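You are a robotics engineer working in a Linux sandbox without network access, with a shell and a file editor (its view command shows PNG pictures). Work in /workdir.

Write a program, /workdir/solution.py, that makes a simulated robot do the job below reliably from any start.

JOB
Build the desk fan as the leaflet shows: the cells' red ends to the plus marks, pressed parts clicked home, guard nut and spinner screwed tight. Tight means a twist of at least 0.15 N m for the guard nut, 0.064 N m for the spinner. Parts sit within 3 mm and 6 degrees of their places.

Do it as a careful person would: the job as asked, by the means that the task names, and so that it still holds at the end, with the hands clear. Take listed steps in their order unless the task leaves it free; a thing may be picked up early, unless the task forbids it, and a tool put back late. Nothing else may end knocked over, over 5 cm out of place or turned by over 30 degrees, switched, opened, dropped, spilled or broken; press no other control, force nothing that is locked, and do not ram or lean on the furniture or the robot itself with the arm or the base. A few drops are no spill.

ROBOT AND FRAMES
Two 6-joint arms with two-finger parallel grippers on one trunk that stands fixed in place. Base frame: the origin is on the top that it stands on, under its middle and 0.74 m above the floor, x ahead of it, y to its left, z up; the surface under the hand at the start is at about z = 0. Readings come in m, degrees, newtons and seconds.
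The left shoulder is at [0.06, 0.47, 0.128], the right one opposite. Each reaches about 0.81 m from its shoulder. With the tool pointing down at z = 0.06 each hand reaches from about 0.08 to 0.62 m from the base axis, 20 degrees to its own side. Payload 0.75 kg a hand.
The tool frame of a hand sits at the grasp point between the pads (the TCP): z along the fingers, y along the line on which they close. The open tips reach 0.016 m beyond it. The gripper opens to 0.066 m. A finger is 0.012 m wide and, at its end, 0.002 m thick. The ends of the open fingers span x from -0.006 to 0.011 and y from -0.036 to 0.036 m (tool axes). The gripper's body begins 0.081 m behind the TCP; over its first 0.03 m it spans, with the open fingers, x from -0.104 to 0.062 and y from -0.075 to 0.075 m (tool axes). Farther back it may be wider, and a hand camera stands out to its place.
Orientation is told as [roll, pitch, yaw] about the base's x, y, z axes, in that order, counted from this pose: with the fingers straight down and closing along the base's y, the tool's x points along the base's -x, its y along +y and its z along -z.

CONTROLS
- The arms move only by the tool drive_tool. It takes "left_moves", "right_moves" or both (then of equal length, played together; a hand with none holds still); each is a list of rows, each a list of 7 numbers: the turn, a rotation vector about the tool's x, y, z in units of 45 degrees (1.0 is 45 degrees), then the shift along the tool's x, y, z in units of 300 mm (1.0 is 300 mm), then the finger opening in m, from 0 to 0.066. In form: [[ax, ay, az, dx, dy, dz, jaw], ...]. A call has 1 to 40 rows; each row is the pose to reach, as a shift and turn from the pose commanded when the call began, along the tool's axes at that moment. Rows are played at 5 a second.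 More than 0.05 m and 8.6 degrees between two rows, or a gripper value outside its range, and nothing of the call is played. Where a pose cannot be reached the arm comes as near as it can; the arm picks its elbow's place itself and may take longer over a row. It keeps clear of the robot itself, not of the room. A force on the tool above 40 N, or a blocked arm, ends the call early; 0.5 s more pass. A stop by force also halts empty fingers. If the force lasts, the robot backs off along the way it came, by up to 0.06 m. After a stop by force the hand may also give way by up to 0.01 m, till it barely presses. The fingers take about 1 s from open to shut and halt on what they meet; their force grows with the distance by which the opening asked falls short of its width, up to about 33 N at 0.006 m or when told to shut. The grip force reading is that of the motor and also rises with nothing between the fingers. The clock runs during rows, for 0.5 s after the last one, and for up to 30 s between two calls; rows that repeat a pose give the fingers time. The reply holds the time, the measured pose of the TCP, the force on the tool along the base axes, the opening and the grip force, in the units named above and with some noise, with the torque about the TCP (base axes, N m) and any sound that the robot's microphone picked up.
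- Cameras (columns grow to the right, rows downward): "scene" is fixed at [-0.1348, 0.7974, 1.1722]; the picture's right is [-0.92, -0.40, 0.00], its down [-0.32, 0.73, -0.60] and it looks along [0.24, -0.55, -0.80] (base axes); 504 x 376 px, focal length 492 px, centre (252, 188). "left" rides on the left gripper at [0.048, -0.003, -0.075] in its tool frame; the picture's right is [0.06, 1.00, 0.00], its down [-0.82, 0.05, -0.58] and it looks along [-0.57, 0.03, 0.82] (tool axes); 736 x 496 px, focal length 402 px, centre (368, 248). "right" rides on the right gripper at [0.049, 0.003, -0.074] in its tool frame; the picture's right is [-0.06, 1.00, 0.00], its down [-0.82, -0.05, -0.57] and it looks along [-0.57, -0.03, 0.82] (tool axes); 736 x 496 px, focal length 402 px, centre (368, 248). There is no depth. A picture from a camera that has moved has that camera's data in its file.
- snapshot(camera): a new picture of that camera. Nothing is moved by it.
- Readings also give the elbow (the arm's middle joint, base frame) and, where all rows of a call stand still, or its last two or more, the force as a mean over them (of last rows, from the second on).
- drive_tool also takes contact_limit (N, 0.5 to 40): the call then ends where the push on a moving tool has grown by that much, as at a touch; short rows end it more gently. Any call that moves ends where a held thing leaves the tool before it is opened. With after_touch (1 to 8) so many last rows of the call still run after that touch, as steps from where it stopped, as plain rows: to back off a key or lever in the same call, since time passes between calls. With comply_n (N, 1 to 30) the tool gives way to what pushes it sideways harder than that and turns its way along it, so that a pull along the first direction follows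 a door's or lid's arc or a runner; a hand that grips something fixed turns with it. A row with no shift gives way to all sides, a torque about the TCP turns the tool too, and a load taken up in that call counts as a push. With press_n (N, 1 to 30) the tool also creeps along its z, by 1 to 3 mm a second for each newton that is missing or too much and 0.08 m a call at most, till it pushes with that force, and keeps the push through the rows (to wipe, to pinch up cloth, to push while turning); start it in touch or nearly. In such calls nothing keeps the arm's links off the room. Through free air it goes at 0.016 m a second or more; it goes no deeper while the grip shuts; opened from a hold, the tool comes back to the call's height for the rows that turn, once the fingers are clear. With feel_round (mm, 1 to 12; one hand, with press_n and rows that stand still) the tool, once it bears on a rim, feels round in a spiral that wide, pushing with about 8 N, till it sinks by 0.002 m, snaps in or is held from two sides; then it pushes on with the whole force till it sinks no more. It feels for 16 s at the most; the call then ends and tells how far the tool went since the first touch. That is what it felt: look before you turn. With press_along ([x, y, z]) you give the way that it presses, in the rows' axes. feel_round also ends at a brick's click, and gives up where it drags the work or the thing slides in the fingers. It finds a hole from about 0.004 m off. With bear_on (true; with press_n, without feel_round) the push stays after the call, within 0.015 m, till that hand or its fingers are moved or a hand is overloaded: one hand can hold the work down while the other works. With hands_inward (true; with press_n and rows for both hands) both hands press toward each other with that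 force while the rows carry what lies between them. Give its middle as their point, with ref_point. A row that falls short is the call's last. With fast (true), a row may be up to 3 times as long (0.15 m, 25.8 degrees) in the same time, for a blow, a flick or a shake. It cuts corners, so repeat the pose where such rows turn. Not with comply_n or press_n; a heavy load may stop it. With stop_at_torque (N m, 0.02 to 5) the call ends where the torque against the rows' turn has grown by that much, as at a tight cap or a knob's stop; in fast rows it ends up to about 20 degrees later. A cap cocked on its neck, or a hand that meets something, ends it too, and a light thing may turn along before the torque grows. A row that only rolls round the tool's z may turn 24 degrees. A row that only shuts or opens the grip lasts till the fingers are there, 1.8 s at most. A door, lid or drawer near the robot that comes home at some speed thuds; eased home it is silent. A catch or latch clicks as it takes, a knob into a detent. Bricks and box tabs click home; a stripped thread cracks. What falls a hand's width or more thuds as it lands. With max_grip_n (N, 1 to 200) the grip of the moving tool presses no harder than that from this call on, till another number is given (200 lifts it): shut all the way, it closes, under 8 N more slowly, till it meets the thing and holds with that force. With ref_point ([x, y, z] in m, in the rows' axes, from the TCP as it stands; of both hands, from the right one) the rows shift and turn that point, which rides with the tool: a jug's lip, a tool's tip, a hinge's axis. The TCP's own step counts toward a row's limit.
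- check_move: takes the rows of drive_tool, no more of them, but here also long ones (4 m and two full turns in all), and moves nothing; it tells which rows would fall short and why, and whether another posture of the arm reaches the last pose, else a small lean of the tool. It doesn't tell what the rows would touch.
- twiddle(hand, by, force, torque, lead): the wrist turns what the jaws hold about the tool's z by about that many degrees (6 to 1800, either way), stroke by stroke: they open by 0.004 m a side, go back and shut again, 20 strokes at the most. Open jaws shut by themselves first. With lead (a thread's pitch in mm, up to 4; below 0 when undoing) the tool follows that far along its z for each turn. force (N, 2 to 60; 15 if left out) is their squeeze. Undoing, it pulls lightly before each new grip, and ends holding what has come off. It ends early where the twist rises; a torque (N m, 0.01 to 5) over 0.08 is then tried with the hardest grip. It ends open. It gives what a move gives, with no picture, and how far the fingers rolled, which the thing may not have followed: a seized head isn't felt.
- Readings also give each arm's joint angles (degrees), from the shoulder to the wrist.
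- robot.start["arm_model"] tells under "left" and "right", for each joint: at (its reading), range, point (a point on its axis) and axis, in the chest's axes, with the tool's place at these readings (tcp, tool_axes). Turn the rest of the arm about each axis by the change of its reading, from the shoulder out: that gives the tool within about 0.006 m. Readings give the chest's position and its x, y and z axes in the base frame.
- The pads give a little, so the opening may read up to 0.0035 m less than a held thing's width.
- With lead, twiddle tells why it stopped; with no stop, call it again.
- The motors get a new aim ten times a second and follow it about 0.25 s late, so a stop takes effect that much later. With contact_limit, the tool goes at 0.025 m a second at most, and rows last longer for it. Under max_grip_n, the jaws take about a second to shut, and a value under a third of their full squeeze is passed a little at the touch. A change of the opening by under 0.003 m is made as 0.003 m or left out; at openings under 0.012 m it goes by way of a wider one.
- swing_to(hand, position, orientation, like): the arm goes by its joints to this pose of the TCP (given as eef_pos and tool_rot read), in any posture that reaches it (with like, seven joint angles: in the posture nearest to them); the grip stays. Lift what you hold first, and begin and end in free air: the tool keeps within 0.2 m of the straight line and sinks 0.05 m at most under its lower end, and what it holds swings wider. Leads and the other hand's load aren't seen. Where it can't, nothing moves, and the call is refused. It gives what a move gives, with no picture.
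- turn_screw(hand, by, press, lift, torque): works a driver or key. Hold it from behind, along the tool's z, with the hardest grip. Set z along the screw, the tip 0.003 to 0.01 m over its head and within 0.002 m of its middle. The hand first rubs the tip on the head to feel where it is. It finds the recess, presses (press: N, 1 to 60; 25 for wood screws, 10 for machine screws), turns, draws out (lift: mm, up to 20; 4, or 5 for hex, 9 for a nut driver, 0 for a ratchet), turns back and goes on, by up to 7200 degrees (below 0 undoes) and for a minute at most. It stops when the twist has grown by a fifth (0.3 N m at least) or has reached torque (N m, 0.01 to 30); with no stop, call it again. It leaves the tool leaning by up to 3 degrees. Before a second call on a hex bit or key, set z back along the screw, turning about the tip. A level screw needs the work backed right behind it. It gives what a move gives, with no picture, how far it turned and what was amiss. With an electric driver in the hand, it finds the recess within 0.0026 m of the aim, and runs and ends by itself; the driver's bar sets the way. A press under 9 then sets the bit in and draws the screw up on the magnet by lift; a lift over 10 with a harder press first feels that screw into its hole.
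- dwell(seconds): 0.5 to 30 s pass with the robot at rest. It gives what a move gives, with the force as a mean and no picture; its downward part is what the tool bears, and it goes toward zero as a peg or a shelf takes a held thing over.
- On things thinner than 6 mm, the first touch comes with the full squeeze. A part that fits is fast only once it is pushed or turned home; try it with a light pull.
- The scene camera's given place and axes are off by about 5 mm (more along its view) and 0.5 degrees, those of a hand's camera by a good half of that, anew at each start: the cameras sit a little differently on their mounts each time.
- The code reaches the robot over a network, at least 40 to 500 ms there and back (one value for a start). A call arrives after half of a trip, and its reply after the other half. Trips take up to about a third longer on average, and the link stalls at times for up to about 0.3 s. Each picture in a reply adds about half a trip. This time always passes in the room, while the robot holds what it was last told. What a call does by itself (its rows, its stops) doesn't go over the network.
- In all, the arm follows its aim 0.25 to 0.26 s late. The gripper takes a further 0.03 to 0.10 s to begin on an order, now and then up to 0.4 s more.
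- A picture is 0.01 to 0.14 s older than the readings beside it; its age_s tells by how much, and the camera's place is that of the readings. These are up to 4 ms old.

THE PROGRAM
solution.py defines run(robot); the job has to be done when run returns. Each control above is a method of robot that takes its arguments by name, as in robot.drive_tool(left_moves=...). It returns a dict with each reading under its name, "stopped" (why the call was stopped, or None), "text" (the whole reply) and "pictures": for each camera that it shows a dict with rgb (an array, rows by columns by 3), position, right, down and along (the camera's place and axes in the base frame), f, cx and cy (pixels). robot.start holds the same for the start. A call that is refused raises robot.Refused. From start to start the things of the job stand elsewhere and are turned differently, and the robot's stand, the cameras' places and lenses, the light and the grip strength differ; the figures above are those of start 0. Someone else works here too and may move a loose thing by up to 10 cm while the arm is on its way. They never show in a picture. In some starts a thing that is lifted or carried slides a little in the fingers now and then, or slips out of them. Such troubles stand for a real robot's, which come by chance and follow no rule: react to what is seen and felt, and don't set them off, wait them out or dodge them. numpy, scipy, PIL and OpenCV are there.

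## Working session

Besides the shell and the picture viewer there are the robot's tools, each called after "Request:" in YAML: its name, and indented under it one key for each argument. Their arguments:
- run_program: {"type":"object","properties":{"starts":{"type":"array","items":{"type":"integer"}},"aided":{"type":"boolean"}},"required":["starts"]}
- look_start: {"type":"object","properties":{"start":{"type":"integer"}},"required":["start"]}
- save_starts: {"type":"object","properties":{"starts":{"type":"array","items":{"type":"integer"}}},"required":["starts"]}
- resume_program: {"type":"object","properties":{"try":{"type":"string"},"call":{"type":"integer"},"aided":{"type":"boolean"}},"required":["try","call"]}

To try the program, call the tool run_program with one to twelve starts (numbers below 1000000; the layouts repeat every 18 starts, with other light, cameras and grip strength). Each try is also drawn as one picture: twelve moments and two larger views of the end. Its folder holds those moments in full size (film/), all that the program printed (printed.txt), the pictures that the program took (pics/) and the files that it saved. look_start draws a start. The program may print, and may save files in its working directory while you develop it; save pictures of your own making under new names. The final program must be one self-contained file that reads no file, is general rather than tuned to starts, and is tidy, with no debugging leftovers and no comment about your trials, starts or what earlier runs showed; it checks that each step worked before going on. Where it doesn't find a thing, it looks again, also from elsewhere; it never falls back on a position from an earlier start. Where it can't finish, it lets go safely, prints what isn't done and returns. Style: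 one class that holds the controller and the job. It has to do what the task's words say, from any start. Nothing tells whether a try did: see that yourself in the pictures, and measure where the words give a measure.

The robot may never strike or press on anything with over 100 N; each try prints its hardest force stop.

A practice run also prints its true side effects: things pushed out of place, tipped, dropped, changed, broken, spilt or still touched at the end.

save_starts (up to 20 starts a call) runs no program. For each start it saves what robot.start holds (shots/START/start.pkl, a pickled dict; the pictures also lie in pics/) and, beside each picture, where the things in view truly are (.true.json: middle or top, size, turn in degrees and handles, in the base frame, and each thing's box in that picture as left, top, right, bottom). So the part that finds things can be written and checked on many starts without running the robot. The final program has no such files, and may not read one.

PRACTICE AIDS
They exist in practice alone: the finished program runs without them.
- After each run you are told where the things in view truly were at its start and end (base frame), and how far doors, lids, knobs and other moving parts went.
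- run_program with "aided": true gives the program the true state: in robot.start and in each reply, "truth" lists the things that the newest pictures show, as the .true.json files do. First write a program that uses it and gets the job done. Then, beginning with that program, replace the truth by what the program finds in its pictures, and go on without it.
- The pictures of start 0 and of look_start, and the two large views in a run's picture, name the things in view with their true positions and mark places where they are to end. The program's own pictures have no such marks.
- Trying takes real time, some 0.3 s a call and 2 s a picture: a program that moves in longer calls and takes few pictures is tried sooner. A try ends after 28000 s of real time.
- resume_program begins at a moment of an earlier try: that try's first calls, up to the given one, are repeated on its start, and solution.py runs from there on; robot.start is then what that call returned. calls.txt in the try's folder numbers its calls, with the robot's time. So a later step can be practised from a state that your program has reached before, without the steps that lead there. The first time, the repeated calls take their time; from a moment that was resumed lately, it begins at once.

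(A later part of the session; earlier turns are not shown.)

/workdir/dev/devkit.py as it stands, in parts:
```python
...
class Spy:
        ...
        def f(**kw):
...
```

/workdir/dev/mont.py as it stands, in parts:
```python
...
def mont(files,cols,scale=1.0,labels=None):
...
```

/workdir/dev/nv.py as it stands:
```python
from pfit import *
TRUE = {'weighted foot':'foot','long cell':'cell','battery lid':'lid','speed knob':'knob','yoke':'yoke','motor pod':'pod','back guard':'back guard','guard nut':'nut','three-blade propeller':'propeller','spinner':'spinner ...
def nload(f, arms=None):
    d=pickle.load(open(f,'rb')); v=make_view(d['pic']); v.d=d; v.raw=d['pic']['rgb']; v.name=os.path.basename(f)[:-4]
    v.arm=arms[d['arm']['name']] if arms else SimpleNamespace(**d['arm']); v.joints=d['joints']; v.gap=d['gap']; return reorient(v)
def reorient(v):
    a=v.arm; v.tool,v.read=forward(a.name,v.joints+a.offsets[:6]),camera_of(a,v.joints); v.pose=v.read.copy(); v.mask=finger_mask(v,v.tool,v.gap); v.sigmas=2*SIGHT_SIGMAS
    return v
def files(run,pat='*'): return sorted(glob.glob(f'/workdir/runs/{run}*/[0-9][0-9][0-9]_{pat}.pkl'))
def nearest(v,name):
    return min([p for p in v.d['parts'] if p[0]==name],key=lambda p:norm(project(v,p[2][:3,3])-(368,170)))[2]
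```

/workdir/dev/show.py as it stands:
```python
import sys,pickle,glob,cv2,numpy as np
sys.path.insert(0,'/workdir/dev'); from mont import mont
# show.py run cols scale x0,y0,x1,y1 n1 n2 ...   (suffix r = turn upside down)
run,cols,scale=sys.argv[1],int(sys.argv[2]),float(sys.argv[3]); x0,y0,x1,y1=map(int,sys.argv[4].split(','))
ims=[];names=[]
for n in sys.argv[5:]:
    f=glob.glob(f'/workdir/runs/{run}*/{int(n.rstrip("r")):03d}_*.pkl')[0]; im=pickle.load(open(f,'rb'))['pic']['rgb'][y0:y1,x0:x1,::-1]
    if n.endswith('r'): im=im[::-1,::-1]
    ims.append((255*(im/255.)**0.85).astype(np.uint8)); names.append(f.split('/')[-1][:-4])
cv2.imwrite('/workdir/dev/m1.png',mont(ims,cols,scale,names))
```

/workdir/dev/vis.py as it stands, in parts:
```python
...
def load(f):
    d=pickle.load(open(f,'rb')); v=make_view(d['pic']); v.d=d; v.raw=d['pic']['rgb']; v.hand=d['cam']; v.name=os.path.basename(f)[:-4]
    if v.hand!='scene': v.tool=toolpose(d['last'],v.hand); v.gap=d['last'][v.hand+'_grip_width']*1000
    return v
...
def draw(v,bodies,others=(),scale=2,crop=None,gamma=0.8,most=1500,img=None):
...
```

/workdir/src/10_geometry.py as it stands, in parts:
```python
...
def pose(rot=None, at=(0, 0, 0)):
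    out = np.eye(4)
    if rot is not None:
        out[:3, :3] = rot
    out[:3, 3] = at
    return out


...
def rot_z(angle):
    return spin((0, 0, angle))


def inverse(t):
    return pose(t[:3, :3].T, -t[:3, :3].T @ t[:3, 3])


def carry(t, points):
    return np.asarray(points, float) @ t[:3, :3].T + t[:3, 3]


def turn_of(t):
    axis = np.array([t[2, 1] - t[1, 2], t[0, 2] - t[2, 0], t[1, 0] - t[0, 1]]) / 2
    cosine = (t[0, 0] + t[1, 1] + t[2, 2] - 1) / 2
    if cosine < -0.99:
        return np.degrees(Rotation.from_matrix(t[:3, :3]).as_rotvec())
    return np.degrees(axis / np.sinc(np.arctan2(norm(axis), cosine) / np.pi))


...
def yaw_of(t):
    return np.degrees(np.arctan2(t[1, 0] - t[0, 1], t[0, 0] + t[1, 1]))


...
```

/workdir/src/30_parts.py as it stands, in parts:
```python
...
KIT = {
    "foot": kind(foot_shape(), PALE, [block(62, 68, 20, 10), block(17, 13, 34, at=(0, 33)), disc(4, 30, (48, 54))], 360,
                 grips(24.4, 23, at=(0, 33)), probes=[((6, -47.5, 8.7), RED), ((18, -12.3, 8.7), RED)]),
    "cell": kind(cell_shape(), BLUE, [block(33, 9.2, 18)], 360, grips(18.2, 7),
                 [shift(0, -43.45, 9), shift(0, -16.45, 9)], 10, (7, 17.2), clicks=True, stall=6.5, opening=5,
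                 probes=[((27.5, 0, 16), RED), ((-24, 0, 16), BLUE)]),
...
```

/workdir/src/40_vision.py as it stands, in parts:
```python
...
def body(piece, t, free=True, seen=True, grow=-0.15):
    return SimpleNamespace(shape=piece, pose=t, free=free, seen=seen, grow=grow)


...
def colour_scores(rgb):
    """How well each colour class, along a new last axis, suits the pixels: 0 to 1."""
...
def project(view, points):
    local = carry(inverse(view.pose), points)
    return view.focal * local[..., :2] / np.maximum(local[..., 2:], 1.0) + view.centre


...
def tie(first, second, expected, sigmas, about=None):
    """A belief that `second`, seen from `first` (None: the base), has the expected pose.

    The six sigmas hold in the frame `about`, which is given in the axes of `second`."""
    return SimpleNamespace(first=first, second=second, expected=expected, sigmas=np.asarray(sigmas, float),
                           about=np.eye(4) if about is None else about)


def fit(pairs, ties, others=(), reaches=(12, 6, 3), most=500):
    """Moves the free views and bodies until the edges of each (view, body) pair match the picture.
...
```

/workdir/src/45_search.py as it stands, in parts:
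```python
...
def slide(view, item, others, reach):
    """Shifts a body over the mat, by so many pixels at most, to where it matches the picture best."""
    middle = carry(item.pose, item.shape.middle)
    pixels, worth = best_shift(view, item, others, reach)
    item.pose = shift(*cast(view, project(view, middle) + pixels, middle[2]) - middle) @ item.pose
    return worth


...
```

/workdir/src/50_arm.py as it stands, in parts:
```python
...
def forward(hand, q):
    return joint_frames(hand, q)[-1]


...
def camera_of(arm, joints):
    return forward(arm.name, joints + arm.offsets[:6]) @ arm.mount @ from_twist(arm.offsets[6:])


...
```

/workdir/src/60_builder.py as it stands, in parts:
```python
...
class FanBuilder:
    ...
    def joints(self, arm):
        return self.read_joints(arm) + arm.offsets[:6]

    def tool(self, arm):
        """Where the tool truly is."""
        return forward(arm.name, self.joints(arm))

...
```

```bash
cd /workdir; awk '/===== cell1/,/===== knob0/' runs/024_start224/dev.txt | cut -c1-230
```

```text
[135 t286 r380 p35] ===== cell1
[135 t286 r380 p35] choose cell [ 93.1 350.    0. ] left lean 20 gap 38 score 4.3 q [-71. -11. 149.  -2.  62.  -5.]
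[138 t294 r386 p36]   sight cell 0.99 0.99 196  [ 3.1 -0.4  0. ]
[140 t297 r388 p37]   sight cell 0.99 0.99 200  [ 0.3 -0.1  0.1]
[149 t309 r398 p38]   held 0.97 152 [ -2.4  -0.    3.6   0.1 -23.9  -0.2] gap 16.5
   #150 drive_tool {'left hand out of reach, approached as far as the arm can': 'row 21 (row 21: joint 5 at its end (1 is at the shoulder); short by 0.024 m and 4.0 degrees)'}
   SETBACK the left arm was held up on its way
[152 t318 r406 p38] RECOVER after the left arm was held up on its way False
[154 t321 r410 p39]   held 0.74 159 [ -1.4   0.1   5.7   0.  -10.3  -0.5] gap 16.5
[154 t321 r410 p39]   fan  foot 0.97/350 cell 0.93/86 [ 0.6 -0.6 -1.  -0.1]
[157 t325 r416 p40]   held 0.76 159 [-0.7  0.   1.3 -0.1  1.  -0.3] gap 16.5
[157 t325 r416 p40]   fan  foot 0.97/350 cell 0.93/101 [-0.4  0.1 -0.2  0. ]
[169 t343 r436 p40]   push l 4 [2.3 1.  2.6] F [ 3. -5.  8.] 10.0(1.9) 7.8(1.9) 5.2(2.1)
[170 t345 r438 p40]   push l 7 [2.8 0.9 0.6] F [-0. -4. 15.] 
[171 t346 r440 p40]   push l 11 [ 3.3  0.9 -3. ] F [-1. -9. 21.] 
[172 t348 r442 p40]   push l 15 [ 4.8  0.5 -8.1] F [  2. -17.  28.] 
   #173 drive_tool {'stopped': 'stopped in row 4 (left hand): the force on the tool passed its limit at 42 N (the readings are from after the stop); the commanded pose is now the measured one'}
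[175 t352 r447 p40]   push l 19 [ 4.3 -0.2 -7.9] F [-1.  0.  8.] 
[179 t358 r453 p41]   fan  foot 0.93/350 cell 0.82/144 cell 0.66/204 [-0.4  0.3  0.4  0.1] miss cell [-3.3 -0.8  2.3 -0.2  1.3  0.9] rise 0.0
[181 t362 r457 p42]   fan  foot 0.93/350 cell 0.85/248 cell 0.59/198 [-0.6  0.1  0.3 -0.2] miss cell [ 1.3  2.  -0.1 -0.1  3.6 -4.3] rise 0.0
   SETBACK the cell sits askew
[181 t362 r457 p42] RECOVER after the cell sits askew True
[183 t365 r459 p42] choose cell [248.1  52.6   8.9] left lean 0 gap 23 score 7.9 q [-67.  26.  91.   4.  61. -64.]
[185 t369 r462 p43]   fan  foot 0.90/350 cell 0.75/248 ? 0.66/182 [-0.1 -0.4 -0.9 -0.2] miss cell [ 0.7 -0.9 -0.6  0.1  4.8  0.3] rise 0.0
[187 t371 r465 p44]   fan  foot 0.91/350 cell 0.63/172 ? 0.54/248 [ 0.1  0.   0.1 -0.1] miss cell [ 1.8 -0.9  0.8  0.1  4.2  0.3] rise 0.0
[200 t388 r480 p45]   held 0.42 202 [-0.4  0.1 -2.1 -0.  -2.7  0. ] gap 16.5
[202 t391 r485 p46]   held 0.42 202 [-0.1  0.  -0.  -0.  -0.1  0.1] gap 16.5
[202 t391 r485 p46]   fan  foot 0.94/350 cell 0.75/177 [ 0.2 -0.9  0.2 -0.1]
[206 t396 r491 p47]   held 0.43 202 [-0.   0.   0.   0.  -0.1 -0.1] gap 16.5
[206 t396 r492 p47]   fan  foot 0.88/350 cell 0.69/158 [ 0.7 -0.6 -0.2 -0. ]
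[215 t410 r504 p47]   push l 4 [-0.3  1.5  3.3] F [-1.  2.  5.] 9.4(2.1) 7.1(1.4) 6.7(0.3)
[216 t412 r506 p47]   push l 7 [-0.4  1.7  2.2] F [ 2. -3. 15.] 
[217 t414 r508 p47]   push l 11 [-0.4  1.7  2.2] F [ 4. -9. 20.] 
[218 t416 r510 p47]   push l 15 [-0.4  1.8  1.5] F [  4. -11.  24.] 
[219 t417 r512 p47]   push l 19 [-0.4  1.9  1.2] F [-2. -3. 22.] 
[220 t419 r514 p47]   push l 23 [-0.5  2.  -0.2] F [ 1. -8. 25.] 
[221 t421 r516 p47]   push l 27 [-0.5  2.  -1.4] F [ 1. -8. 28.] 
[225 t426 r520 p48]   fan  foot 0.88/350 cell 0.74/184 cell 0.58/200 [-0.7  0.7  0.1  0. ] miss cell [-0.5 -2.6  0.6  0.3  4.7 -0.1] rise 0.0
[227 t430 r524 p49]   fan  foot 0.92/350 cell 0.85/248 cell 0.54/247 [-0.1  0.1  0.5 -0. ] miss cell [ 0.6  0.3 -0.4 -0.1  2.1 -6. ] rise 0.0
[227 t430 r524 p49] press ['cell'] 1
[230 t436 r529 p50]   fan  foot 0.88/350 cell 0.67/193 cell 0.07/188 [ 0.3 -0.4 -0.5  0. ]
[242 t453 r541 p50]   push l 4.0 [-0.1 -0.5  4.3] F [-1. -0. 17.] 
[243 t455 r543 p50]   push l 8.5 [-0.1 -0.   4.1] F [-2. -0. 19.] 
[244 t457 r544 p50]   push l 13.0 [-0.4  0.7  3.9] F [-2. -0. 25.] 
[245 t458 r545 p50]   push l 17.5 [-0.4  1.6  3.5] F [ 2. -6. 34.] 
[246 t460 r546 p50]   push l 22.0 [-0.   4.4  3. ] F [-1.  1. 37.] 
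   #247 drive_tool {'stopped': 'stopped in row 5 (left hand): the force on the tool passed its limit at 41 N (the readings are from after the stop); the commanded pose is now the measured one'}
[248 t463 r548 p50]   push l 26.5 [-0.1  4.6  3.6] F [-0.  1.  7.] 
   #249 drive_tool {'stopped': 'stopped in row 4 (left hand): the force on the tool passed its limit at 45 N (the readings are from after the stop); the commanded pose is now the measured one'}
[250 t465 r550 p50]   push l 31.0 [-0.2  4.7  3.7] F [1. 1. 7.] 
[254 t472 r554 p50] pressed 1
[255 t472 r555 p51]   fan  foot 0.90/350 cell 0.70/187 cell 0.36/175 [-0.3  0.3 -0.2 -0. ] miss cell [ 1.4 -5.4 -0.5  1.1 -0.4  1.2] rise 0.0
[257 t476 r557 p52]   fan  foot 0.94/350 cell 0.86/248 cell 0.53/248 [0.2 0.1 0.9 0.1] miss cell [ 0.4 -3.1  0.8  0.6  2.7 -5.2] rise 0.0
[259 t481 r560 p53]   fan  foot 0.91/350 cell 0.84/252 cell 0.52/248 [-0.7 -0.6 -0.4  0.1] miss cell [ 0.9 -4.8 -0.3  0.4  3.3 -1.4] rise 0.0
   SETBACK the cell sits askew
[259 t481 r560 p53] RECOVER after the cell sits askew False
[261 t484 r561 p53] choose cell [248.9  61.    8.7] left lean 0 gap 23 score 7.8 q [-66.  25.  93.   3.  60. -66.]
[263 t486 r563 p54]   fan  foot 0.91/350 cell 0.76/243 ? 0.50/250 [ 0.4  0.4 -0.1 -0.2] miss cell [ 0.9 -5.2  1.5  0.6  1.9  0.5] rise 0.0
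[265 t489 r565 p55]   fan  foot 0.89/350 cell 0.65/186 ? 0.57/200 [ 0.2 -0.2 -0.2  0. ] miss cell [ 0.3 -5.4  1.2  0.7  5.6  0.1] rise 0.0
[275 t502 r575 p56]   held 0.74 209 [-10.   -0.   -1.2   0.6  -3.5   0.8] gap 16.5
[277 t505 r579 p57]   held 0.91 201 [-1.5  0.1  0.  -0.1 -6.2 -0.1] gap 16.5
[277 t505 r579 p57]   fan  foot 0.93/350 cell 0.69/164 [ 0. -0.  0. -0.]
[280 t509 r582 p58]   held 0.87 202 [ 0.1  0.   0.  -0.   0.2 -0.1] gap 16.5
[280 t509 r582 p58]   fan  foot 0.94/350 cell 0.94/96 [ 0.  -0.2 -0.2  0. ]
[289 t522 r591 p58]   push l 4 [0.3 0.3 3.1] F [-0. -1.  7.] 8.5(0.9) 5.8(0.6) 3.5(0.4)
[290 t524 r593 p58]   push l 7 [0.4 0.6 1.3] F [ 1. -4. 10.] 
   #291 drive_tool {'heard': 'snap'}
[291 t525 r594 p58]   push l 11 [ 0.3  0.8 -1.9] F [-3.  2. 11.] 
[294 t530 r597 p58]   truth foot [0.251, 0.035] 179.0 [('cell', 0, -44, 20, 1), ('cell', 0, -16, 41, 0)]
[294 t530 r597 p58] ===== lid0
[294 t530 r597 p58] choose lid [216.1 308.3   0. ] left lean 0 gap 66 score 9.4 q [-46.  -9. 143.   0.  46.  -9.]
[296 t534 r599 p59]   sight lid 1.00 1.00 197  [ 1.7 -0.8 -0. ]
[298 t536 r601 p60]   sight lid 0.00 0.00 239 BAD [ 0.  -0.4  0.3]
[298 t536 r601 p60]   sight lid 0.01 0.01 334 BAD [-25.1 -10.6   1. ]
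   SETBACK the lid is not where it was
[298 t536 r601 p60] RECOVER after the lid is not where it was False
[302 t542 r605 p61] stock ['lid'] [('lid', array([154., 319.,   0.]))]
[302 t542 r605 p61] choose lid [154.5 319.    0. ] left lean 0 gap 66 score 9.3 q [-58. -18. 151.   0.  47. -21.]
[304 t546 r607 p62]   sight lid 1.00 1.00 208  [ 0.5 -0.8 -0.1]
[306 t548 r608 p63]   sight lid 1.00 1.00 229  [ 0.2 -0.4  0. ]
[313 t558 r614 p64]   held 1.00 203 [ 0.6  0.   0.6  0.  -0.4  0. ] gap 58.2
[315 t562 r617 p65]   held 0.98 205 [-0.1  0.   0.  -0.  -0.  -0. ] gap 58.2
[315 t562 r617 p65]   fan  foot 0.82/192 [-0.1 -0.3  0.7 -0.2]
[317 t564 r619 p66]   held 0.97 207 [-0.1  0.   0.  -0.   0.1 -0. ] gap 58.2
[317 t564 r619 p66]   fan  foot 0.81/191 [0.2 0.  0.1 0. ]
[325 t576 r627 p66]   push l 4 [-0.1  0.1  0.7] F [-1.  1.  6.] 5.9(1.2) 1.8(0.9)
[326 t577 r629 p66]   push l 7 [-0.1 -0.1 -0.5] F [-1.  1.  9.] 
   #327 drive_tool {'heard': 'snap'}
[327 t579 r630 p66]   push l 11 [-0.1 -0.4 -1.7] F [ 1. -5. 17.] 
[330 t584 r634 p66]   truth foot [0.251, 0.035] 179.0 [('cell', 0, -44, 20, 1), ('lid', -1, -31, 41, -180)]
[330 t584 r634 p66] ===== knob0
```

```bash
cd /workdir; awk '/===== cell0/,/===== cell1/' runs/024_start223/dev.txt | cut -c1-230; awk '/===== cap0/,/END/' runs/024_start223/dev.txt | cut -c1-200 | head -16
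```

```text
[118 t260 r375 p35] ===== cell0
[118 t260 r375 p35] choose cell [155.8  69.2   0. ] left lean 0 gap 38 score 13.8 q [-77.  21. 102.   0.  57.  20.]
[121 t272 r380 p36]   sight cell 0.96 0.96 180  [-2.7 -0.3  0.3]
[123 t274 r383 p37]   sight cell 0.81 0.88 251  [0.4 0.  0.1]
   #131 drive_tool {'stopped': 'stopped in row 3 (left hand): the held thing left the tool; the commanded pose is now the measured one'}
   SETBACK the cell slipped out of the fingers
[133 t290 r393 p37] RECOVER after the cell slipped out of the fingers False
[137 t295 r399 p38] stock ['cell'] [('cell', array([155.,  72.,   0.]))]
[137 t295 r399 p38] choose cell [155.1  71.5   0. ] left lean 0 gap 38 score 13.8 q [-77.  21. 103.   0.  57.  20.]
[139 t299 r401 p39]   sight cell 0.83 0.88 250  [ 0.6  0.6 -0. ]
[141 t302 r403 p40]   sight cell 0.82 0.87 250  [-0.3 -0.   0.2]
   #148 drive_tool {'stopped': 'stopped in row 3 (left hand): the held thing left the tool; the commanded pose is now the measured one'}
   SETBACK the cell slipped out of the fingers
[150 t316 r412 p40] RECOVER after the cell slipped out of the fingers True
[154 t322 r417 p41] stock ['cell'] [('cell', array([155.,  72.,   0.]))]
[154 t322 r417 p41] choose cell [154.6  71.5   0. ] left lean 0 gap 38 score 13.8 q [-77.  21. 103.   0.  57.  20.]
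[156 t325 r420 p42]   sight cell 0.84 0.90 252  [ 0.9  1.1 -0. ]
[158 t328 r423 p43]   sight cell 0.81 0.88 250  [-0.  -0.2  0. ]
   #166 drive_tool {'stopped': 'stopped in row 3 (left hand): the held thing left the tool; the commanded pose is now the measured one'}
   SETBACK the cell slipped out of the fingers
[168 t343 r434 p43] RECOVER after the cell slipped out of the fingers False
[172 t349 r439 p44] stock ['cell'] [('cell', array([156.,  71.,   0.]))]
[172 t349 r439 p44] choose cell [156.1  70.8   0. ] left lean 0 gap 38 score 13.8 q [-77.  21. 102.   0.  57.  20.]
[174 t353 r442 p45]   sight cell 0.81 0.88 252  [0.7 0.6 0. ]
[176 t355 r444 p46]   sight cell 0.82 0.87 251  [-0.2  0.2  0. ]
[183 t365 r452 p47]   held 0.82 203 [-0.2 -0.2  3.2 -0.1 -0.3 -0.3] gap 16.0
[185 t370 r458 p48]   held 0.69 202 [ 0.   0.1 -0.  -0.   0.   0. ] gap 16.0
[185 t370 r458 p48]   fan  foot 0.95/350 [ 0.8 -0.4 -2.7  0.2]
[190 t377 r465 p49]   held 0.70 202 [ 0.1 -0.   0.   0.   0.1 -0.1] gap 16.0
[190 t377 r465 p49]   fan  foot 0.95/350 [-0.2 -0.   0.1 -0.1]
[197 t388 r476 p49]   push l 4 [0.5 0.6 4.7] F [-0.  2.  6.] 8.0(0.8) 6.4(0.9) 5.3(0.7)
[198 t390 r478 p49]   push l 7 [0.7 1.1 3.9] F [ 3. -4. 10.] 
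[199 t392 r479 p49]   push l 11 [0.8 1.2 0.8] F [  5. -10.  10.] 
   #200 drive_tool {'heard': 'snap'}
[200 t394 r481 p49]   push l 15 [ 0.7  1.  -0.9] F [ 4. -6. 16.] 
[203 t399 r485 p49]   truth foot [0.249, 0.039] 179.0 [('cell', 1, -43, 39, 1)]
[203 t399 r485 p49] ===== cell1
[1045 t2054 r2154 p137] ===== cap0
[1045 t2054 r2154 p137] choose cap [138.5 -81.1  -0. ] left lean 0 gap 58 score 14.0 q [-82.  49.  52.   0.  79.   5.]
[1047 t2060 r2158 p138]   sight cap 0.85 0.88 263  [  1.1   0.2 -15.4]
[1049 t2064 r2161 p139]   sight cap 0.13 0.04 285 BAD [0.4 1.4 2. ]
[1049 t2064 r2161 p139]   sight cap 0.14 0.06 285 BAD [0.5 1.4 2.1]
   SETBACK the cap is not where it was
[1049 t2064 r2161 p139] RECOVER after the cap is not where it was False
[1054 t2078 r2170 p140] stock ['cap'] [('cap', array([139., -82.,   0.]))]
[1054 t2078 r2170 p140] choose cap [139.2 -81.6   0. ] left lean 0 gap 58 score 14.0 q [-82.  49.  52.   0.  79.  -2.]
[1057 t2089 r2176 p141]   sight cap 0.83 0.84 263  [  0.3   0.9 -13.2]
[1059 t2092 r2179 p142]   sight cap 0.19 0.04 285 BAD [-0.3  1.6  2.9]
[1059 t2092 r2179 p142]   sight cap 0.15 0.07 285 BAD [0.3 1.2 8.4]
   SETBACK the cap is not where it was
[1059 t2092 r2179 p142] RECOVER after the cap is not where it was True
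[1064 t2106 r2189 p143] stock ['cap'] [('cap', array([139., -81.,   0.]))]
[1064 t2106 r2189 p143] choose cap [138.7 -81.3   0. ] left lean 0 gap 58 score 14.0 q [-82.  49.  52.   0.  79.  -1.]
```

```bash
cd /workdir; for s in 219 220 221 223 224; do echo == $s; awk '/===== survey/,/===== cell0/' runs/024_start$s/dev.txt | grep -E "calib|site|sight foot|truth|walls" | cut -c1-250; done; python dev/show.py 024_start223 3 0.62 0,0,736,496 36 37 47 138 139 140
```

```text
== 219
[28 t64 r221 p12] walls [405, 686] fixtures [[25, -3, 99, 54], [289, 207, 79, 56], [280, -66, 45, 36], [580, 18, 39, 36]]
[28 t64 r222 p12] site [240.   5.] 180.0 ['spinner']
[55 t141 r265 p18]   sight foot 0.99 0.99 500  [ 0.3 -0.1 -0. ]
[57 t144 r267 p19]   sight foot 0.96 0.96 500  [ 0.1 -0.2  0.1]
[79 t179 r294 p22]   sight foot 0.97 0.95 500  [ 0.1  0.3 -0.1]
[81 t184 r298 p23]   sight foot 0.97 0.96 500  [-0.2  0.4 -0.1]
[83 t189 r301 p24]   sight foot 0.97 0.96 500  [-0.5  0.   0. ]
[85 t194 r304 p25]   sight foot 0.97 0.95 500  [-0.2 -0.3  0. ]
[87 t203 r310 p26]   sight foot 0.99 0.99 500  [-0.  -0.1 -0.1]
[90 t214 r318 p27]   sight foot 0.97 0.95 500  [ 1.6 -0.8  0.3]
[92 t219 r321 p28]   sight foot 0.99 0.98 500  [ 1.8 -1.1  0.3]
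[94 t224 r325 p29]   sight foot 0.99 1.00 500  [ 2.4 -2.1  0.2]
[96 t233 r330 p30]   sight foot 0.99 0.98 500  [ 2.3 -1.2  0.2]
[96 t233 r331 p30] calib [ 0.3 -0.1 -0.  -1.8 -2.3  2.2  4.   0.1 -2.5 -0.2 -0.2 -0.1] [ 2.1  0.7 -0.3 -6.3 -1.4  1.5  1.1 -1.7 -0.3 -0.1  0.1  0.1] 10.83
[96 t233 r331 p30]   truth foot [0.234, 0.039] -180.0 []
== 220
[28 t57 r227 p12] walls [398, 677] fixtures [[21, 0, 99, 45], [270, 205, 54, 75], [271, -64, 42, 36]]
[28 t57 r227 p12] site [240.   5.] 180.0 ['cell']
[54 t129 r271 p18]   sight foot 0.98 0.98 500  [ 0.4 -0.   0.1]
[56 t131 r273 p19]   sight foot 0.92 0.88 500  [0.4 0.  0.1]
[78 t162 r296 p22]   sight foot 0.98 0.98 500  [ 0.4  0.4 -0.1]
[80 t166 r299 p23]   sight foot 0.95 0.93 500  [-0.3  0.2  0.1]
[82 t170 r302 p24]   sight foot 0.98 0.96 500  [-0.8 -0.7  0.2]
[84 t174 r305 p25]   sight foot 0.98 0.96 500  [-0.2 -1.   0.2]
[86 t183 r310 p26]   sight foot 0.97 0.97 500  [ 0.4 -0.  -0. ]
[89 t193 r317 p27]   sight foot 0.96 0.94 500  [-0.4  0.2 -0. ]
[91 t197 r321 p28]   sight foot 0.99 0.99 500  [-0.1  0.6  0.1]
[93 t201 r324 p29]   sight foot 1.00 0.99 500  [0.  0.5 0. ]
[95 t210 r329 p30]   sight foot 0.98 0.97 500  [0.3 0.2 0. ]
[95 t210 r330 p30] calib [ 0.2  0.  -0.2  0.4  2.2  0.4  0.2 -1.5 -4.7  0.  -0.2 -0.1] [ 0.5  0.2 -0.4 -0.5  0.6  0.1  1.   0.9  3.   0.1 -0.3  0. ] 72.42
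[95 t210 r330 p30]   truth foot [0.242, 0.035] 180.0 []
== 221
[28 t56 r219 p12] walls [405, 686] fixtures [[27, 1, 108, 57], [120, 424, 114, 93], [131, 528, 32, 85], [280, 205, 54, 78], [280, -64, 42, 36], [576, -19, 72, 45]]
[28 t56 r221 p12] site [240.   5.] 180.0 ['yoke']
[57 t130 r267 p18]   sight foot 0.98 0.97 500  [0.1 1.5 0.1]
[59 t133 r269 p19]   sight foot 0.90 0.89 500  [-0.1  0.5 -0. ]
[80 t164 r296 p22]   sight foot 0.95 0.92 500  [ 0.5 -0.8  0.1]
[82 t169 r299 p23]   sight foot 0.94 0.90 500  [-0.6 -0.1  0.1]
[84 t173 r302 p24]   sight foot 0.96 0.94 500  [-0.6 -0.8  0. ]
[86 t177 r305 p25]   sight foot 0.95 0.92 500  [-0.9 -0.3  0. ]
[88 t186 r310 p26]   sight foot 0.94 0.94 500 BAD [-0.5 -0.2 -0.1]
[91 t196 r317 p27]   sight foot 0.95 0.94 500  [-0.1  0.3  0. ]
[93 t201 r321 p28]   sight foot 0.99 0.98 500  [ 0.   0.5 -0. ]
[95 t204 r325 p29]   sight foot 0.99 0.99 500  [-0.   0.6 -0.1]
[97 t213 r331 p30]   sight foot 0.98 0.97 500  [-0.1  0.4 -0.1]
[97 t213 r331 p30] calib [ 0.1 -0.1  0.2 -0.3 -2.   3.2 -2.   2.2  2.1 -0.6  0.2  0.1] [ 0.   0.1 -0.3  0.2 -1.6  1.3  1.2  1.4  1.7 -0.2 -0.2  0.2] 3.16
[97 t213 r331 p30]   truth foot [0.234, 0.038] -180.0 []
== 223
[28 t62 r232 p12] walls [410, 692] fixtures [[27, -6, 105, 57], [283, -66, 39, 36], [298, 204, 51, 42], [552, 3, 15, 15], [574, -51, 51, 42]]
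[28 t62 r233 p12] site [260.   5.] 180.0 ['cap', 'knob']
[79 t174 r309 p23]   sight foot 0.99 0.99 500  [0.9 0.1 0.2]
[81 t176 r311 p24]   sight foot 0.96 0.95 500  [ 0.6 -0.1  0. ]
[101 t208 r340 p27]   sight foot 0.97 0.96 500  [ 0.3 -0.2 -0.3]
[103 t212 r343 p28]   sight foot 0.97 0.94 500  [ 0.2 -0.2  0.1]
[105 t218 r347 p29]   sight foot 0.96 0.94 500  [ 0.1 -1.4  0.1]
[107 t222 r350 p30]   sight foot 0.97 0.96 500  [ 0.3 -1.3  0.2]
[109 t231 r355 p31]   sight foot 0.97 0.97 500  [ 0.4 -0.3  0. ]
[112 t242 r362 p32]   sight foot 0.96 0.94 500  [-0.4  0.  -0.4]
[114 t247 r365 p33]   sight foot 0.97 0.97 500  [-0.2  0.1 -0.3]
[116 t251 r368 p34]   sight foot 0.98 0.98 500  [-0.3  0.2 -0.3]
[118 t260 r374 p35]   sight foot 0.99 0.98 500  [-0.1 -0.1 -0.3]
[118 t260 r375 p35] calib [ 1.9 -0.3 -0.1 -4.3 -0.9 -2.1  3.5  0.3 -3.3  0.   0.2  0.2] [ 1.2  0.3 -0.3 -3.2 -3.   4.3  0.4  0.5  0.1  0.2  0.1  0.4] 25.67
[118 t260 r375 p35]   truth foot [0.249, 0.039] 179.0 []
== 224
[28 t60 r217 p12] walls [398, 677] fixtures [[22, 1, 102, 48], [271, 208, 54, 78], [274, -61, 42, 36], [537, 105, 21, 15], [546, -28, 18, 21], [580, -24, 27, 18]]
[28 t60 r220 p12] site [250.   5.] 180.0 ['cell']
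[56 t137 r265 p18]   sight foot 0.98 0.98 500  [-0.1  0.3  0. ]
[58 t139 r267 p19]   sight foot 0.95 0.93 500  [-0.1  0.1 -0.1]
[77 t170 r291 p22]   sight foot 0.96 0.92 500  [ 0.8 -0.6 -0.2]
[79 t176 r295 p23]   sight foot 0.96 0.95 500  [-0.5  0.3 -0. ]
[81 t181 r298 p24]   sight foot 0.98 0.96 500  [-1.5 -0.6  0.2]
[83 t185 r301 p25]   sight foot 0.96 0.94 500  [-0.5 -0.4  0. ]
[85 t194 r307 p26]   sight foot 0.99 0.99 500 BAD [-0.6 -0.1 -0. ]
[88 t204 r314 p27]   sight foot 0.96 0.94 500  [-0.8  0.2  0.2]
[90 t209 r317 p28]   sight foot 0.98 0.97 500  [-0.8  0.4  0.2]
[92 t213 r321 p29]   sight foot 1.00 1.00 500  [-0.7  0.8  0.2]
[94 t222 r327 p30]   sight foot 0.99 0.99 500  [-1.   0.2  0.2]
[94 t222 r327 p30] calib [-0.4  0.3 -0.1  2.6  1.7 -2.2  2.8  1.3 -3.2  0.1 -0.2 -0.1] [ 0.5 -0.1 -0.   0.9 -1.4 -1.   3.9  3.7 -2.9  0.4  0.1  0.2] 34.93
[94 t222 r327 p30]   truth foot [0.251, 0.034] 179.0 []
```

View /workdir/dev/m1.png

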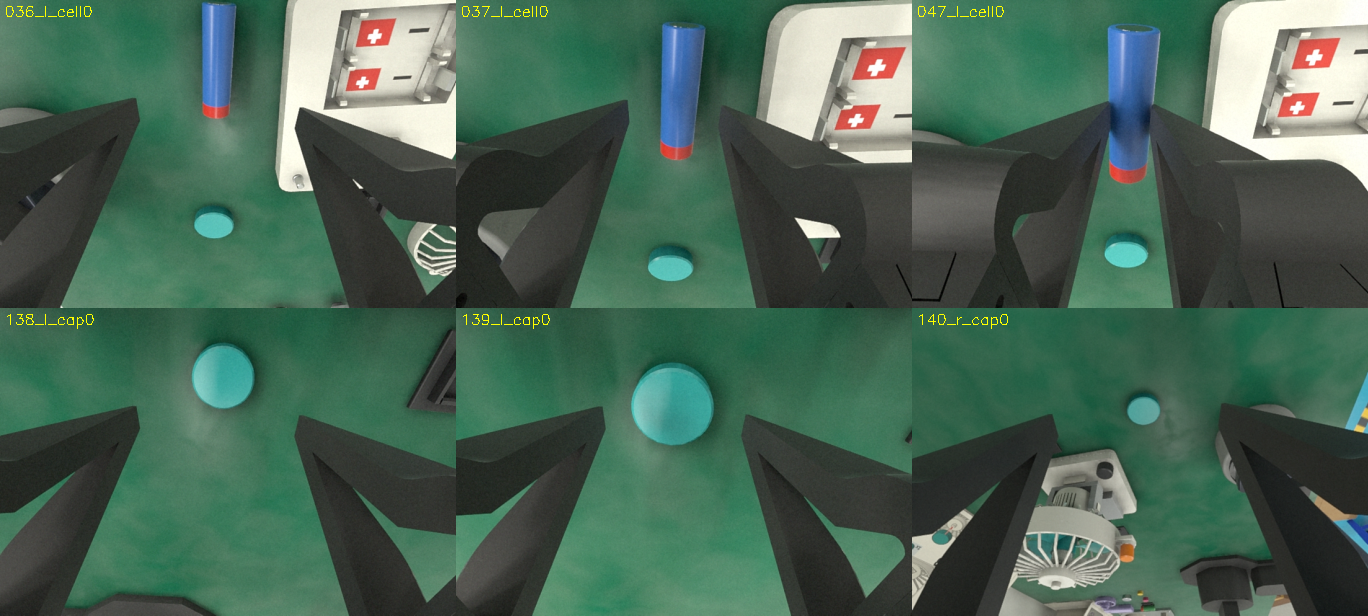

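```bash
cd /workdir; cat > dev/t31.py <<'E'
from nv import *
def L(run,n): return nload(glob.glob(f'/workdir/runs/{run}/{n:03d}_*.pkl')[0])
run='024_start223'
ims=[]
for n,name in ((36,'cell'),(37,'cell'),(47,'cell'),(138,'cap'),(139,'cap')):
    v=L(run,n); T=nearest(v,name) if n!=47 else v.tool@v.arm.grip
    v.free=False
    it=body(KIT[name].shape,T); slide(v,it,[],40); q=fit([(v,it)],[tie(None,it,it.pose,(40,40,10,2,2,30))],reaches=(16,10,6,3))[0]
    print(n,name,q.share,q.count,it.pose[:3,3],turn_of(it.pose)[:2], 'f',v.focal, 'tool z',v.tool[2,3])
    if name=='cap':
        p=project(v,carry(it.pose,(0,0,10))).astype(int); c=v.image[p[1],p[0]]; print(c,colour_scores(c), v.image[p[1],p[0]+120],colour_scores(v.image[p[1],p[0]+120]))
    ims.append(draw(v,[it],scale=400,crop='auto'))
cv2.imwrite('/workdir/dev/m1.png',mont(ims,5))
E
cd dev; OMP_NUM_THREADS=1 python t31.py
```

```text
36 cell 0.884 250 [155.58  70.03  -4.14] [-0.37 -0.12] f 401.7 tool z 82.6469104019902
37 cell 0.8347107438016529 242 [155.28  69.01  -6.54] [-1.64 -1.16] f 401.7 tool z 44.13087290155835
47 cell 0.8284313725490197 204 [155.66  71.65  29.51] [-0.54 -0.08] f 401.7 tool z 56.46484816926986
138 cap 0.8593155893536122 263 [139.47 -81.1   -1.57] [0.22 0.44] f 401.7 tool z 79.46987082306978
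[ 43.14 151.18 143.09] [1.   0.   0.   0.   0.   1.   0.   0.18] [46.94 93.75 70.06] [1. 0. 0. 0. 0. 0. 0. 1.]
139 cap 0.8245614035087719 285 [139.71 -82.23  -5.32] [ 0.34 -0.11] f 401.7 tool z 34.57999499335256
[ 40.26 136.05 126.12] [1.   0.   0.   0.   0.   1.   0.   0.43] [45.61 93.34 66.36] [1. 0. 0. 0. 0. 0. 0. 1.]
```

View /workdir/dev/m1.png

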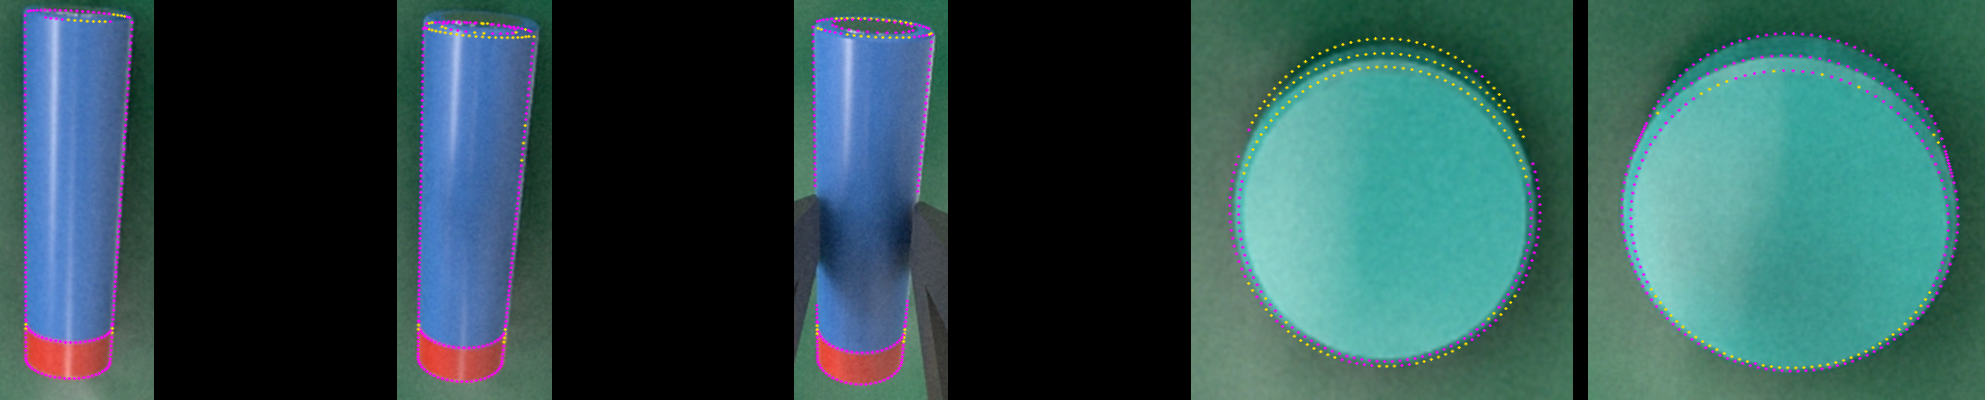

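```bash
cd /workdir; cat > dev/t32.py <<'E'
from nv import *
def L(run,n): return nload(glob.glob(f'/workdir/runs/{run}/{n:03d}_*.pkl')[0])
for run,ns in (('024_start223',list(range(23,38))+[47,48,49,50,51,52,53,54,55]),):
  last=L(run,ns[-1]); 
  for n in ns:
    v=L(run,n); ref=[L(run,k) for k in range(35,140) ] if 0 else None
    if not any(p[0]=='foot' for p in v.d['parts']): continue
    if n<36:
        v.arm=SimpleNamespace(**L(run,36 if v.arm.name=='left' else [k for k in range(36,140) if '_r_' in glob.glob(f'/workdir/runs/{run}/{k:03d}_*.pkl')[0]][0]).d['arm']); reorient(v)
    T=nearest(v,'foot'); v.free=False
    it=body(KIT['foot'].shape,T); q=fit([(v,it)],[tie(None,it,it.pose,(40,40,10,2,2,30))],reaches=(16,10,6,3))[0]
    print(v.name,'%.2f %d'%(q.share,q.count),it.pose[:3,3],turn_of(inverse(rot_z(yaw_of(it.pose)))@it.pose)[:2],'%.1f'%yaw_of(it.pose),'f',v.focal,'cam z %.0f'%v.pose[2,3],v.joints.round())
E
cd dev; OMP_NUM_THREADS=1 python t32.py
```

```text
023_l_place_foot 0.99 500 [345.98  80.76  -1.63] [-0.09 -0.13] 80.6 f 401.7 cam z 174 [-59.  24.  82.   4.  75.  45.]
024_l_place_foot 0.96 500 [346.18  81.32  -1.6 ] [-0.13 -0.11] 80.6 f 401.7 cam z 136 [-59.  26.  87.   5.  68.  45.]
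025_l_place_foot 0.36 500 [346.89  83.1    6.12] [ 3.35 -0.56] 80.0 f 401.7 cam z 142 [-58.  26.  85.   4.  72.  45.]
026_l_place_foot 0.05 342 [349.41  87.74  -0.37] [-0.07 -0.16] 72.3 f 401.7 cam z 146 [-68.  34.  71.   4.  75. -65.]
027_l_place_foot 0.97 500 [258.64  38.65  -2.87] [-0.26  0.47] 179.8 f 401.7 cam z 168 [-69.  33.  69.   5.  80. -65.]
028_l_place_foot 0.97 500 [258.45  38.69  -2.7 ] [-0.11  0.43] 179.9 f 401.7 cam z 163 [-67.  12. 102.   4.  57.   2.]
029_l_place_foot 0.97 500 [258.5   39.95  -2.84] [-0.35  0.56] 180.0 f 401.7 cam z 178 [-64.   9. 107. -11.  47. -73.]
030_l_place_foot 0.98 500 [258.3   39.86  -2.65] [-0.4   0.27] -180.0 f 401.7 cam z 188 [ -69.    6.  114.    6.   31. -151.]
031_l_place_foot 0.97 500 [258.1   38.82  -2.72] [-0.19  0.11] 179.8 f 401.7 cam z 176 [-71.   9. 108.  21.  47.  77.]
032_r_place_foot 0.96 500 [259.03  38.5   -0.32] [0.08 0.27] 179.4 f 401.7 cam z 157 [68. 24. 82.  3. 66. -4.]
033_r_place_foot 0.98 500 [258.8   38.42  -0.23] [0.25 0.16] 179.4 f 401.7 cam z 175 [64. 21. 89. 18. 54. 74.]
034_r_place_foot 0.98 500 [258.92  38.26  -0.26] [0.28 0.15] 179.4 f 401.7 cam z 186 [ 69.  17.  98.   1.  38. 148.]
035_r_place_foot 0.99 500 [258.72  38.55   0.04] [-0.01  0.09] 179.4 f 401.7 cam z 171 [ 70.  21.  90. -11.  54. -82.]
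036_l_cell0 0.99 500 [258.31  39.37  -3.1 ] [-0.29  0.16] 179.9 f 401.7 cam z 160 [-79.  16.  97.   4.  67.  22.]
037_l_cell0 1.00 337 [258.64  39.79  -3.26] [-0.4   0.33] -180.0 f 401.7 cam z 122 [-79.  19. 101.   4.  61.  21.]
047_l_cell0 0.99 362 [258.37  39.56  -3.01] [-0.39  0.3 ] 180.0 f 401.7 cam z 134 [-78.  18. 100.   4.  64.  22.]
048_l_cell0 0.76 500 [257.65  38.99  -2.67] [-0.35 -0.05] 179.9 f 401.7 cam z 145 [-65.  21.  93.   4.  67. 119.]
049_l_cell0 0.79 500 [257.88  39.01  -2.55] [-0.35 -0.01] 179.9 f 401.7 cam z 131 [-65.  22.  95.   4.  65. 118.]
050_l_cell1 0.94 500 [258.32  39.37  -1.72] [-0.2   0.28] 180.0 f 401.7 cam z 168 [-55.   2. 115.   4.  63.  38.]
051_l_cell1 0.89 500 [258.23  39.89  -1.56] [-0.31  0.2 ] 180.0 f 401.7 cam z 124 [-55.   6. 119.   4.  56.  39.]
052_l_cell1 0.86 500 [258.16  39.74  -1.48] [-0.38  0.02] -180.0 f 401.7 cam z 141 [-55.   4. 118.   4.  59.  39.]
053_l_cell1 0.63 500 [257.49  39.2   -2.64] [-0.33 -0.02] 179.9 f 401.7 cam z 139 [-67.  25.  87.   3.  69. 118.]
054_l_cell1 0.71 500 [257.83  39.18  -2.41] [-0.3  -0.02] 179.9 f 401.7 cam z 129 [-67.  26.  88.   4.  68. 117.]
055_l_lid0 0.00 0 [257.84  39.19  -2.37] [-0.19  0.  ] 180.0 f 401.7 cam z 169 [-46. -11. 130.   5.  61. -52.]
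```

```bash
cd /workdir; cat > dev/t33.py <<'E'
from nv import *
class U(pickle.Unpickler):
    def find_class(s,m,n):
        try: return super().find_class(m,n)
        except Exception: return SimpleNamespace
def cp(run,name):
    return U(open(f'/workdir/runs/{run}/cp_{name}.pkl','rb')).load()
if __name__=='__main__':
  for run in ('024_start223','024_start220'):
    c=cp(run,'cell0'); S=c['sightings']
    print(run,len(S))
    for arm in c['arms']:
        print(arm.name,arm.offsets,np.sqrt(np.diag(arm.doubt)))
        groups={}
        for s in S:
            if s.arm is arm: groups.setdefault(tuple(s.joints.round().astype(int).tolist()),[]).append(s)
        for q,g in groups.items():
            out=[]
            for s in g:
                cam=camera_of(arm,s.joints); where=forward(arm.name,s.joints+arm.offsets[:6]) if s.spot is None else s.spot.pose
                seen=cam@s.relative; out.append('%s%.0f(%.1f)'%('F' if s.spot is None else '',s.misfit,(seen-where)[2,3]))
            print('  ',q,' '.join(out))
E
cd dev; OMP_NUM_THREADS=1 python t33.py
```

```text
024_start223 58
left [ 1.91 -0.27 -0.13 -4.26 -0.9  -2.11  3.46  0.3  -3.3   0.04  0.22  0.18] [0.11 0.14 0.19 0.08 0.12 0.12 0.17 0.11 0.15 0.04 0.08 0.04]
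   (-63, 0, 78, -14, 109, -66) F0(-0.1) 4(0.7) 3(0.6) 1(-0.0)
   (-26, 15, 64, -20, 106, -76) F1(-0.1) 2(1.0) 2(0.5)
   (-40, -12, 90, 20, 100, 98) 2(0.3) 1(0.2) 1(0.2) 1(-0.7) 3(-0.1)
   (-58, 27, 38, 20, 108, 115) 1(-0.3) 3(0.7) 7(-3.2) 3(0.3) 26(0.0)
   (-12, 10, 65, 15, 108, 83) 1(0.7) 2(1.9) 1(0.1)
   (-11, 14, 64, 8, 84, 155) 2(1.0) 4(2.4) 0(-0.1)
right [ 1.22  0.26 -0.25 -3.16 -2.96  4.32  0.43  0.53  0.06  0.18  0.14  0.37] [0.1  0.12 0.16 0.07 0.1  0.11 0.15 0.1  0.15 0.04 0.07 0.04]
   (63, 0, 78, 14, 109, 67) F1(-0.0) 1(0.2) 1(0.3) 1(0.2) 0(0.1) 1(0.0) 4(0.4) 0(0.0)
   (26, 16, 63, 20, 107, 76) F1(-0.0) 1(-0.8) 0(0.3) 1(0.8) 0(0.2) 2(0.1)
   (58, 28, 38, -20, 108, -115) 2(1.6) 2(0.4) 1(0.2) 5(0.2) 2(0.3) 1(0.1)
   (12, 9, 65, -15, 108, -83) 1(0.9) 0(0.2) 0(0.1) 0(0.1)
   (41, -13, 90, -20, 100, -98) 1(0.0) 1(0.3) 0(-0.1) 2(0.5) 0(0.2) 0(0.1) 0(0.0)
   (11, 14, 64, -8, 84, -155) 0(0.4) 0(0.3) 0(0.1) 0(-0.0)
024_start220 63
left [ 0.25  0.   -0.19  0.43  2.19  0.41  0.16 -1.54 -4.7   0.04 -0.19 -0.07] [0.12 0.14 0.19 0.08 0.12 0.13 0.18 0.11 0.16 0.05 0.08 0.05]
   (-62, -1, 78, -14, 109, -66) F0(-0.0) 2(-0.1) 1(0.0) 1(0.6) 2(0.8) 0(-0.1) 1(0.1)
   (-26, 16, 63, -20, 107, -77) F0(-0.0) 1(0.4) 72(0.1)
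   (-58, 28, 38, 20, 109, 115) 1(0.1) 1(-0.4) 0(0.3) 63(0.1)
   (-12, 9, 66, 15, 108, 83) 1(0.6) 2(1.4) 1(0.1)
   (-11, 14, 64, 9, 84, 155) 3(0.7) 3(2.3)
   (-40, -13, 90, 20, 100, 98) 0(0.2) 3(1.3) 1(1.1) 2(0.9) 1(0.0)
right [ 0.46  0.17 -0.38 -0.46  0.55  0.13  1.03  0.89  3.02  0.15 -0.27  0.01] [0.1  0.11 0.16 0.07 0.11 0.1  0.15 0.1  0.14 0.04 0.07 0.04]
   (63, -1, 78, 14, 109, 66) F1(-0.0) 1(0.6) 0(0.5) 0(0.3) 2(1.1) 6(0.5) 0(-0.1) 0(-0.1) 0(-0.1)
   (26, 16, 63, 20, 107, 76) F1(-0.0) 1(-0.3) 0(0.4) 0(0.5) 0(0.1) 1(0.1)
   (58, 27, 38, -20, 109, -115) 1(0.4) 0(-0.0) 3(0.5) 0(0.2) 40(-0.4) 0(0.2) 1(-0.1) 0(-0.1) 0(0.0)
   (12, 10, 66, -15, 108, -83) 0(0.1) 1(0.3) 1(0.7) 9(0.0) 0(-0.0) 0(0.0) 0(0.2)
   (11, 14, 64, -8, 83, -155) 0(0.3) 0(0.7) 5(0.0) 0(0.0)
   (40, -12, 89, -20, 100, -98) 0(0.7) 1(0.9) 0(0.1) 0(0.1)
```

```bash
cd /workdir; cat > dev/t34.py <<'E'
from nv import *
# t34.py run cols n...: held part as believed at the NEXT look
run=sys.argv[1]
def L(run,n): return nload(glob.glob(f'/workdir/runs/{run}*/{n:03d}_*.pkl')[0])
ims=[];names=[]
for n in map(int,sys.argv[3:]):
    v=L(run,n); bs=[]
    if v.d['held']:
        w=L(run,n+1); g=w.arm.grip if w.d['held'] and w.arm.name==v.arm.name else v.arm.grip
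        bs=[body(KIT[v.d['held']].shape,v.tool@g)]
    ims.append(draw(v,bs,scale=0.9,crop=(150,0,590,400))); names.append(v.name)
cv2.imwrite('/workdir/dev/m1.png',mont(ims,int(sys.argv[2]),1,names))
E
cd dev; OMP_NUM_THREADS=1 python t34.py 024_start224 4 37 38 39 40 41 43 45 47
```

```text
(no output)
```

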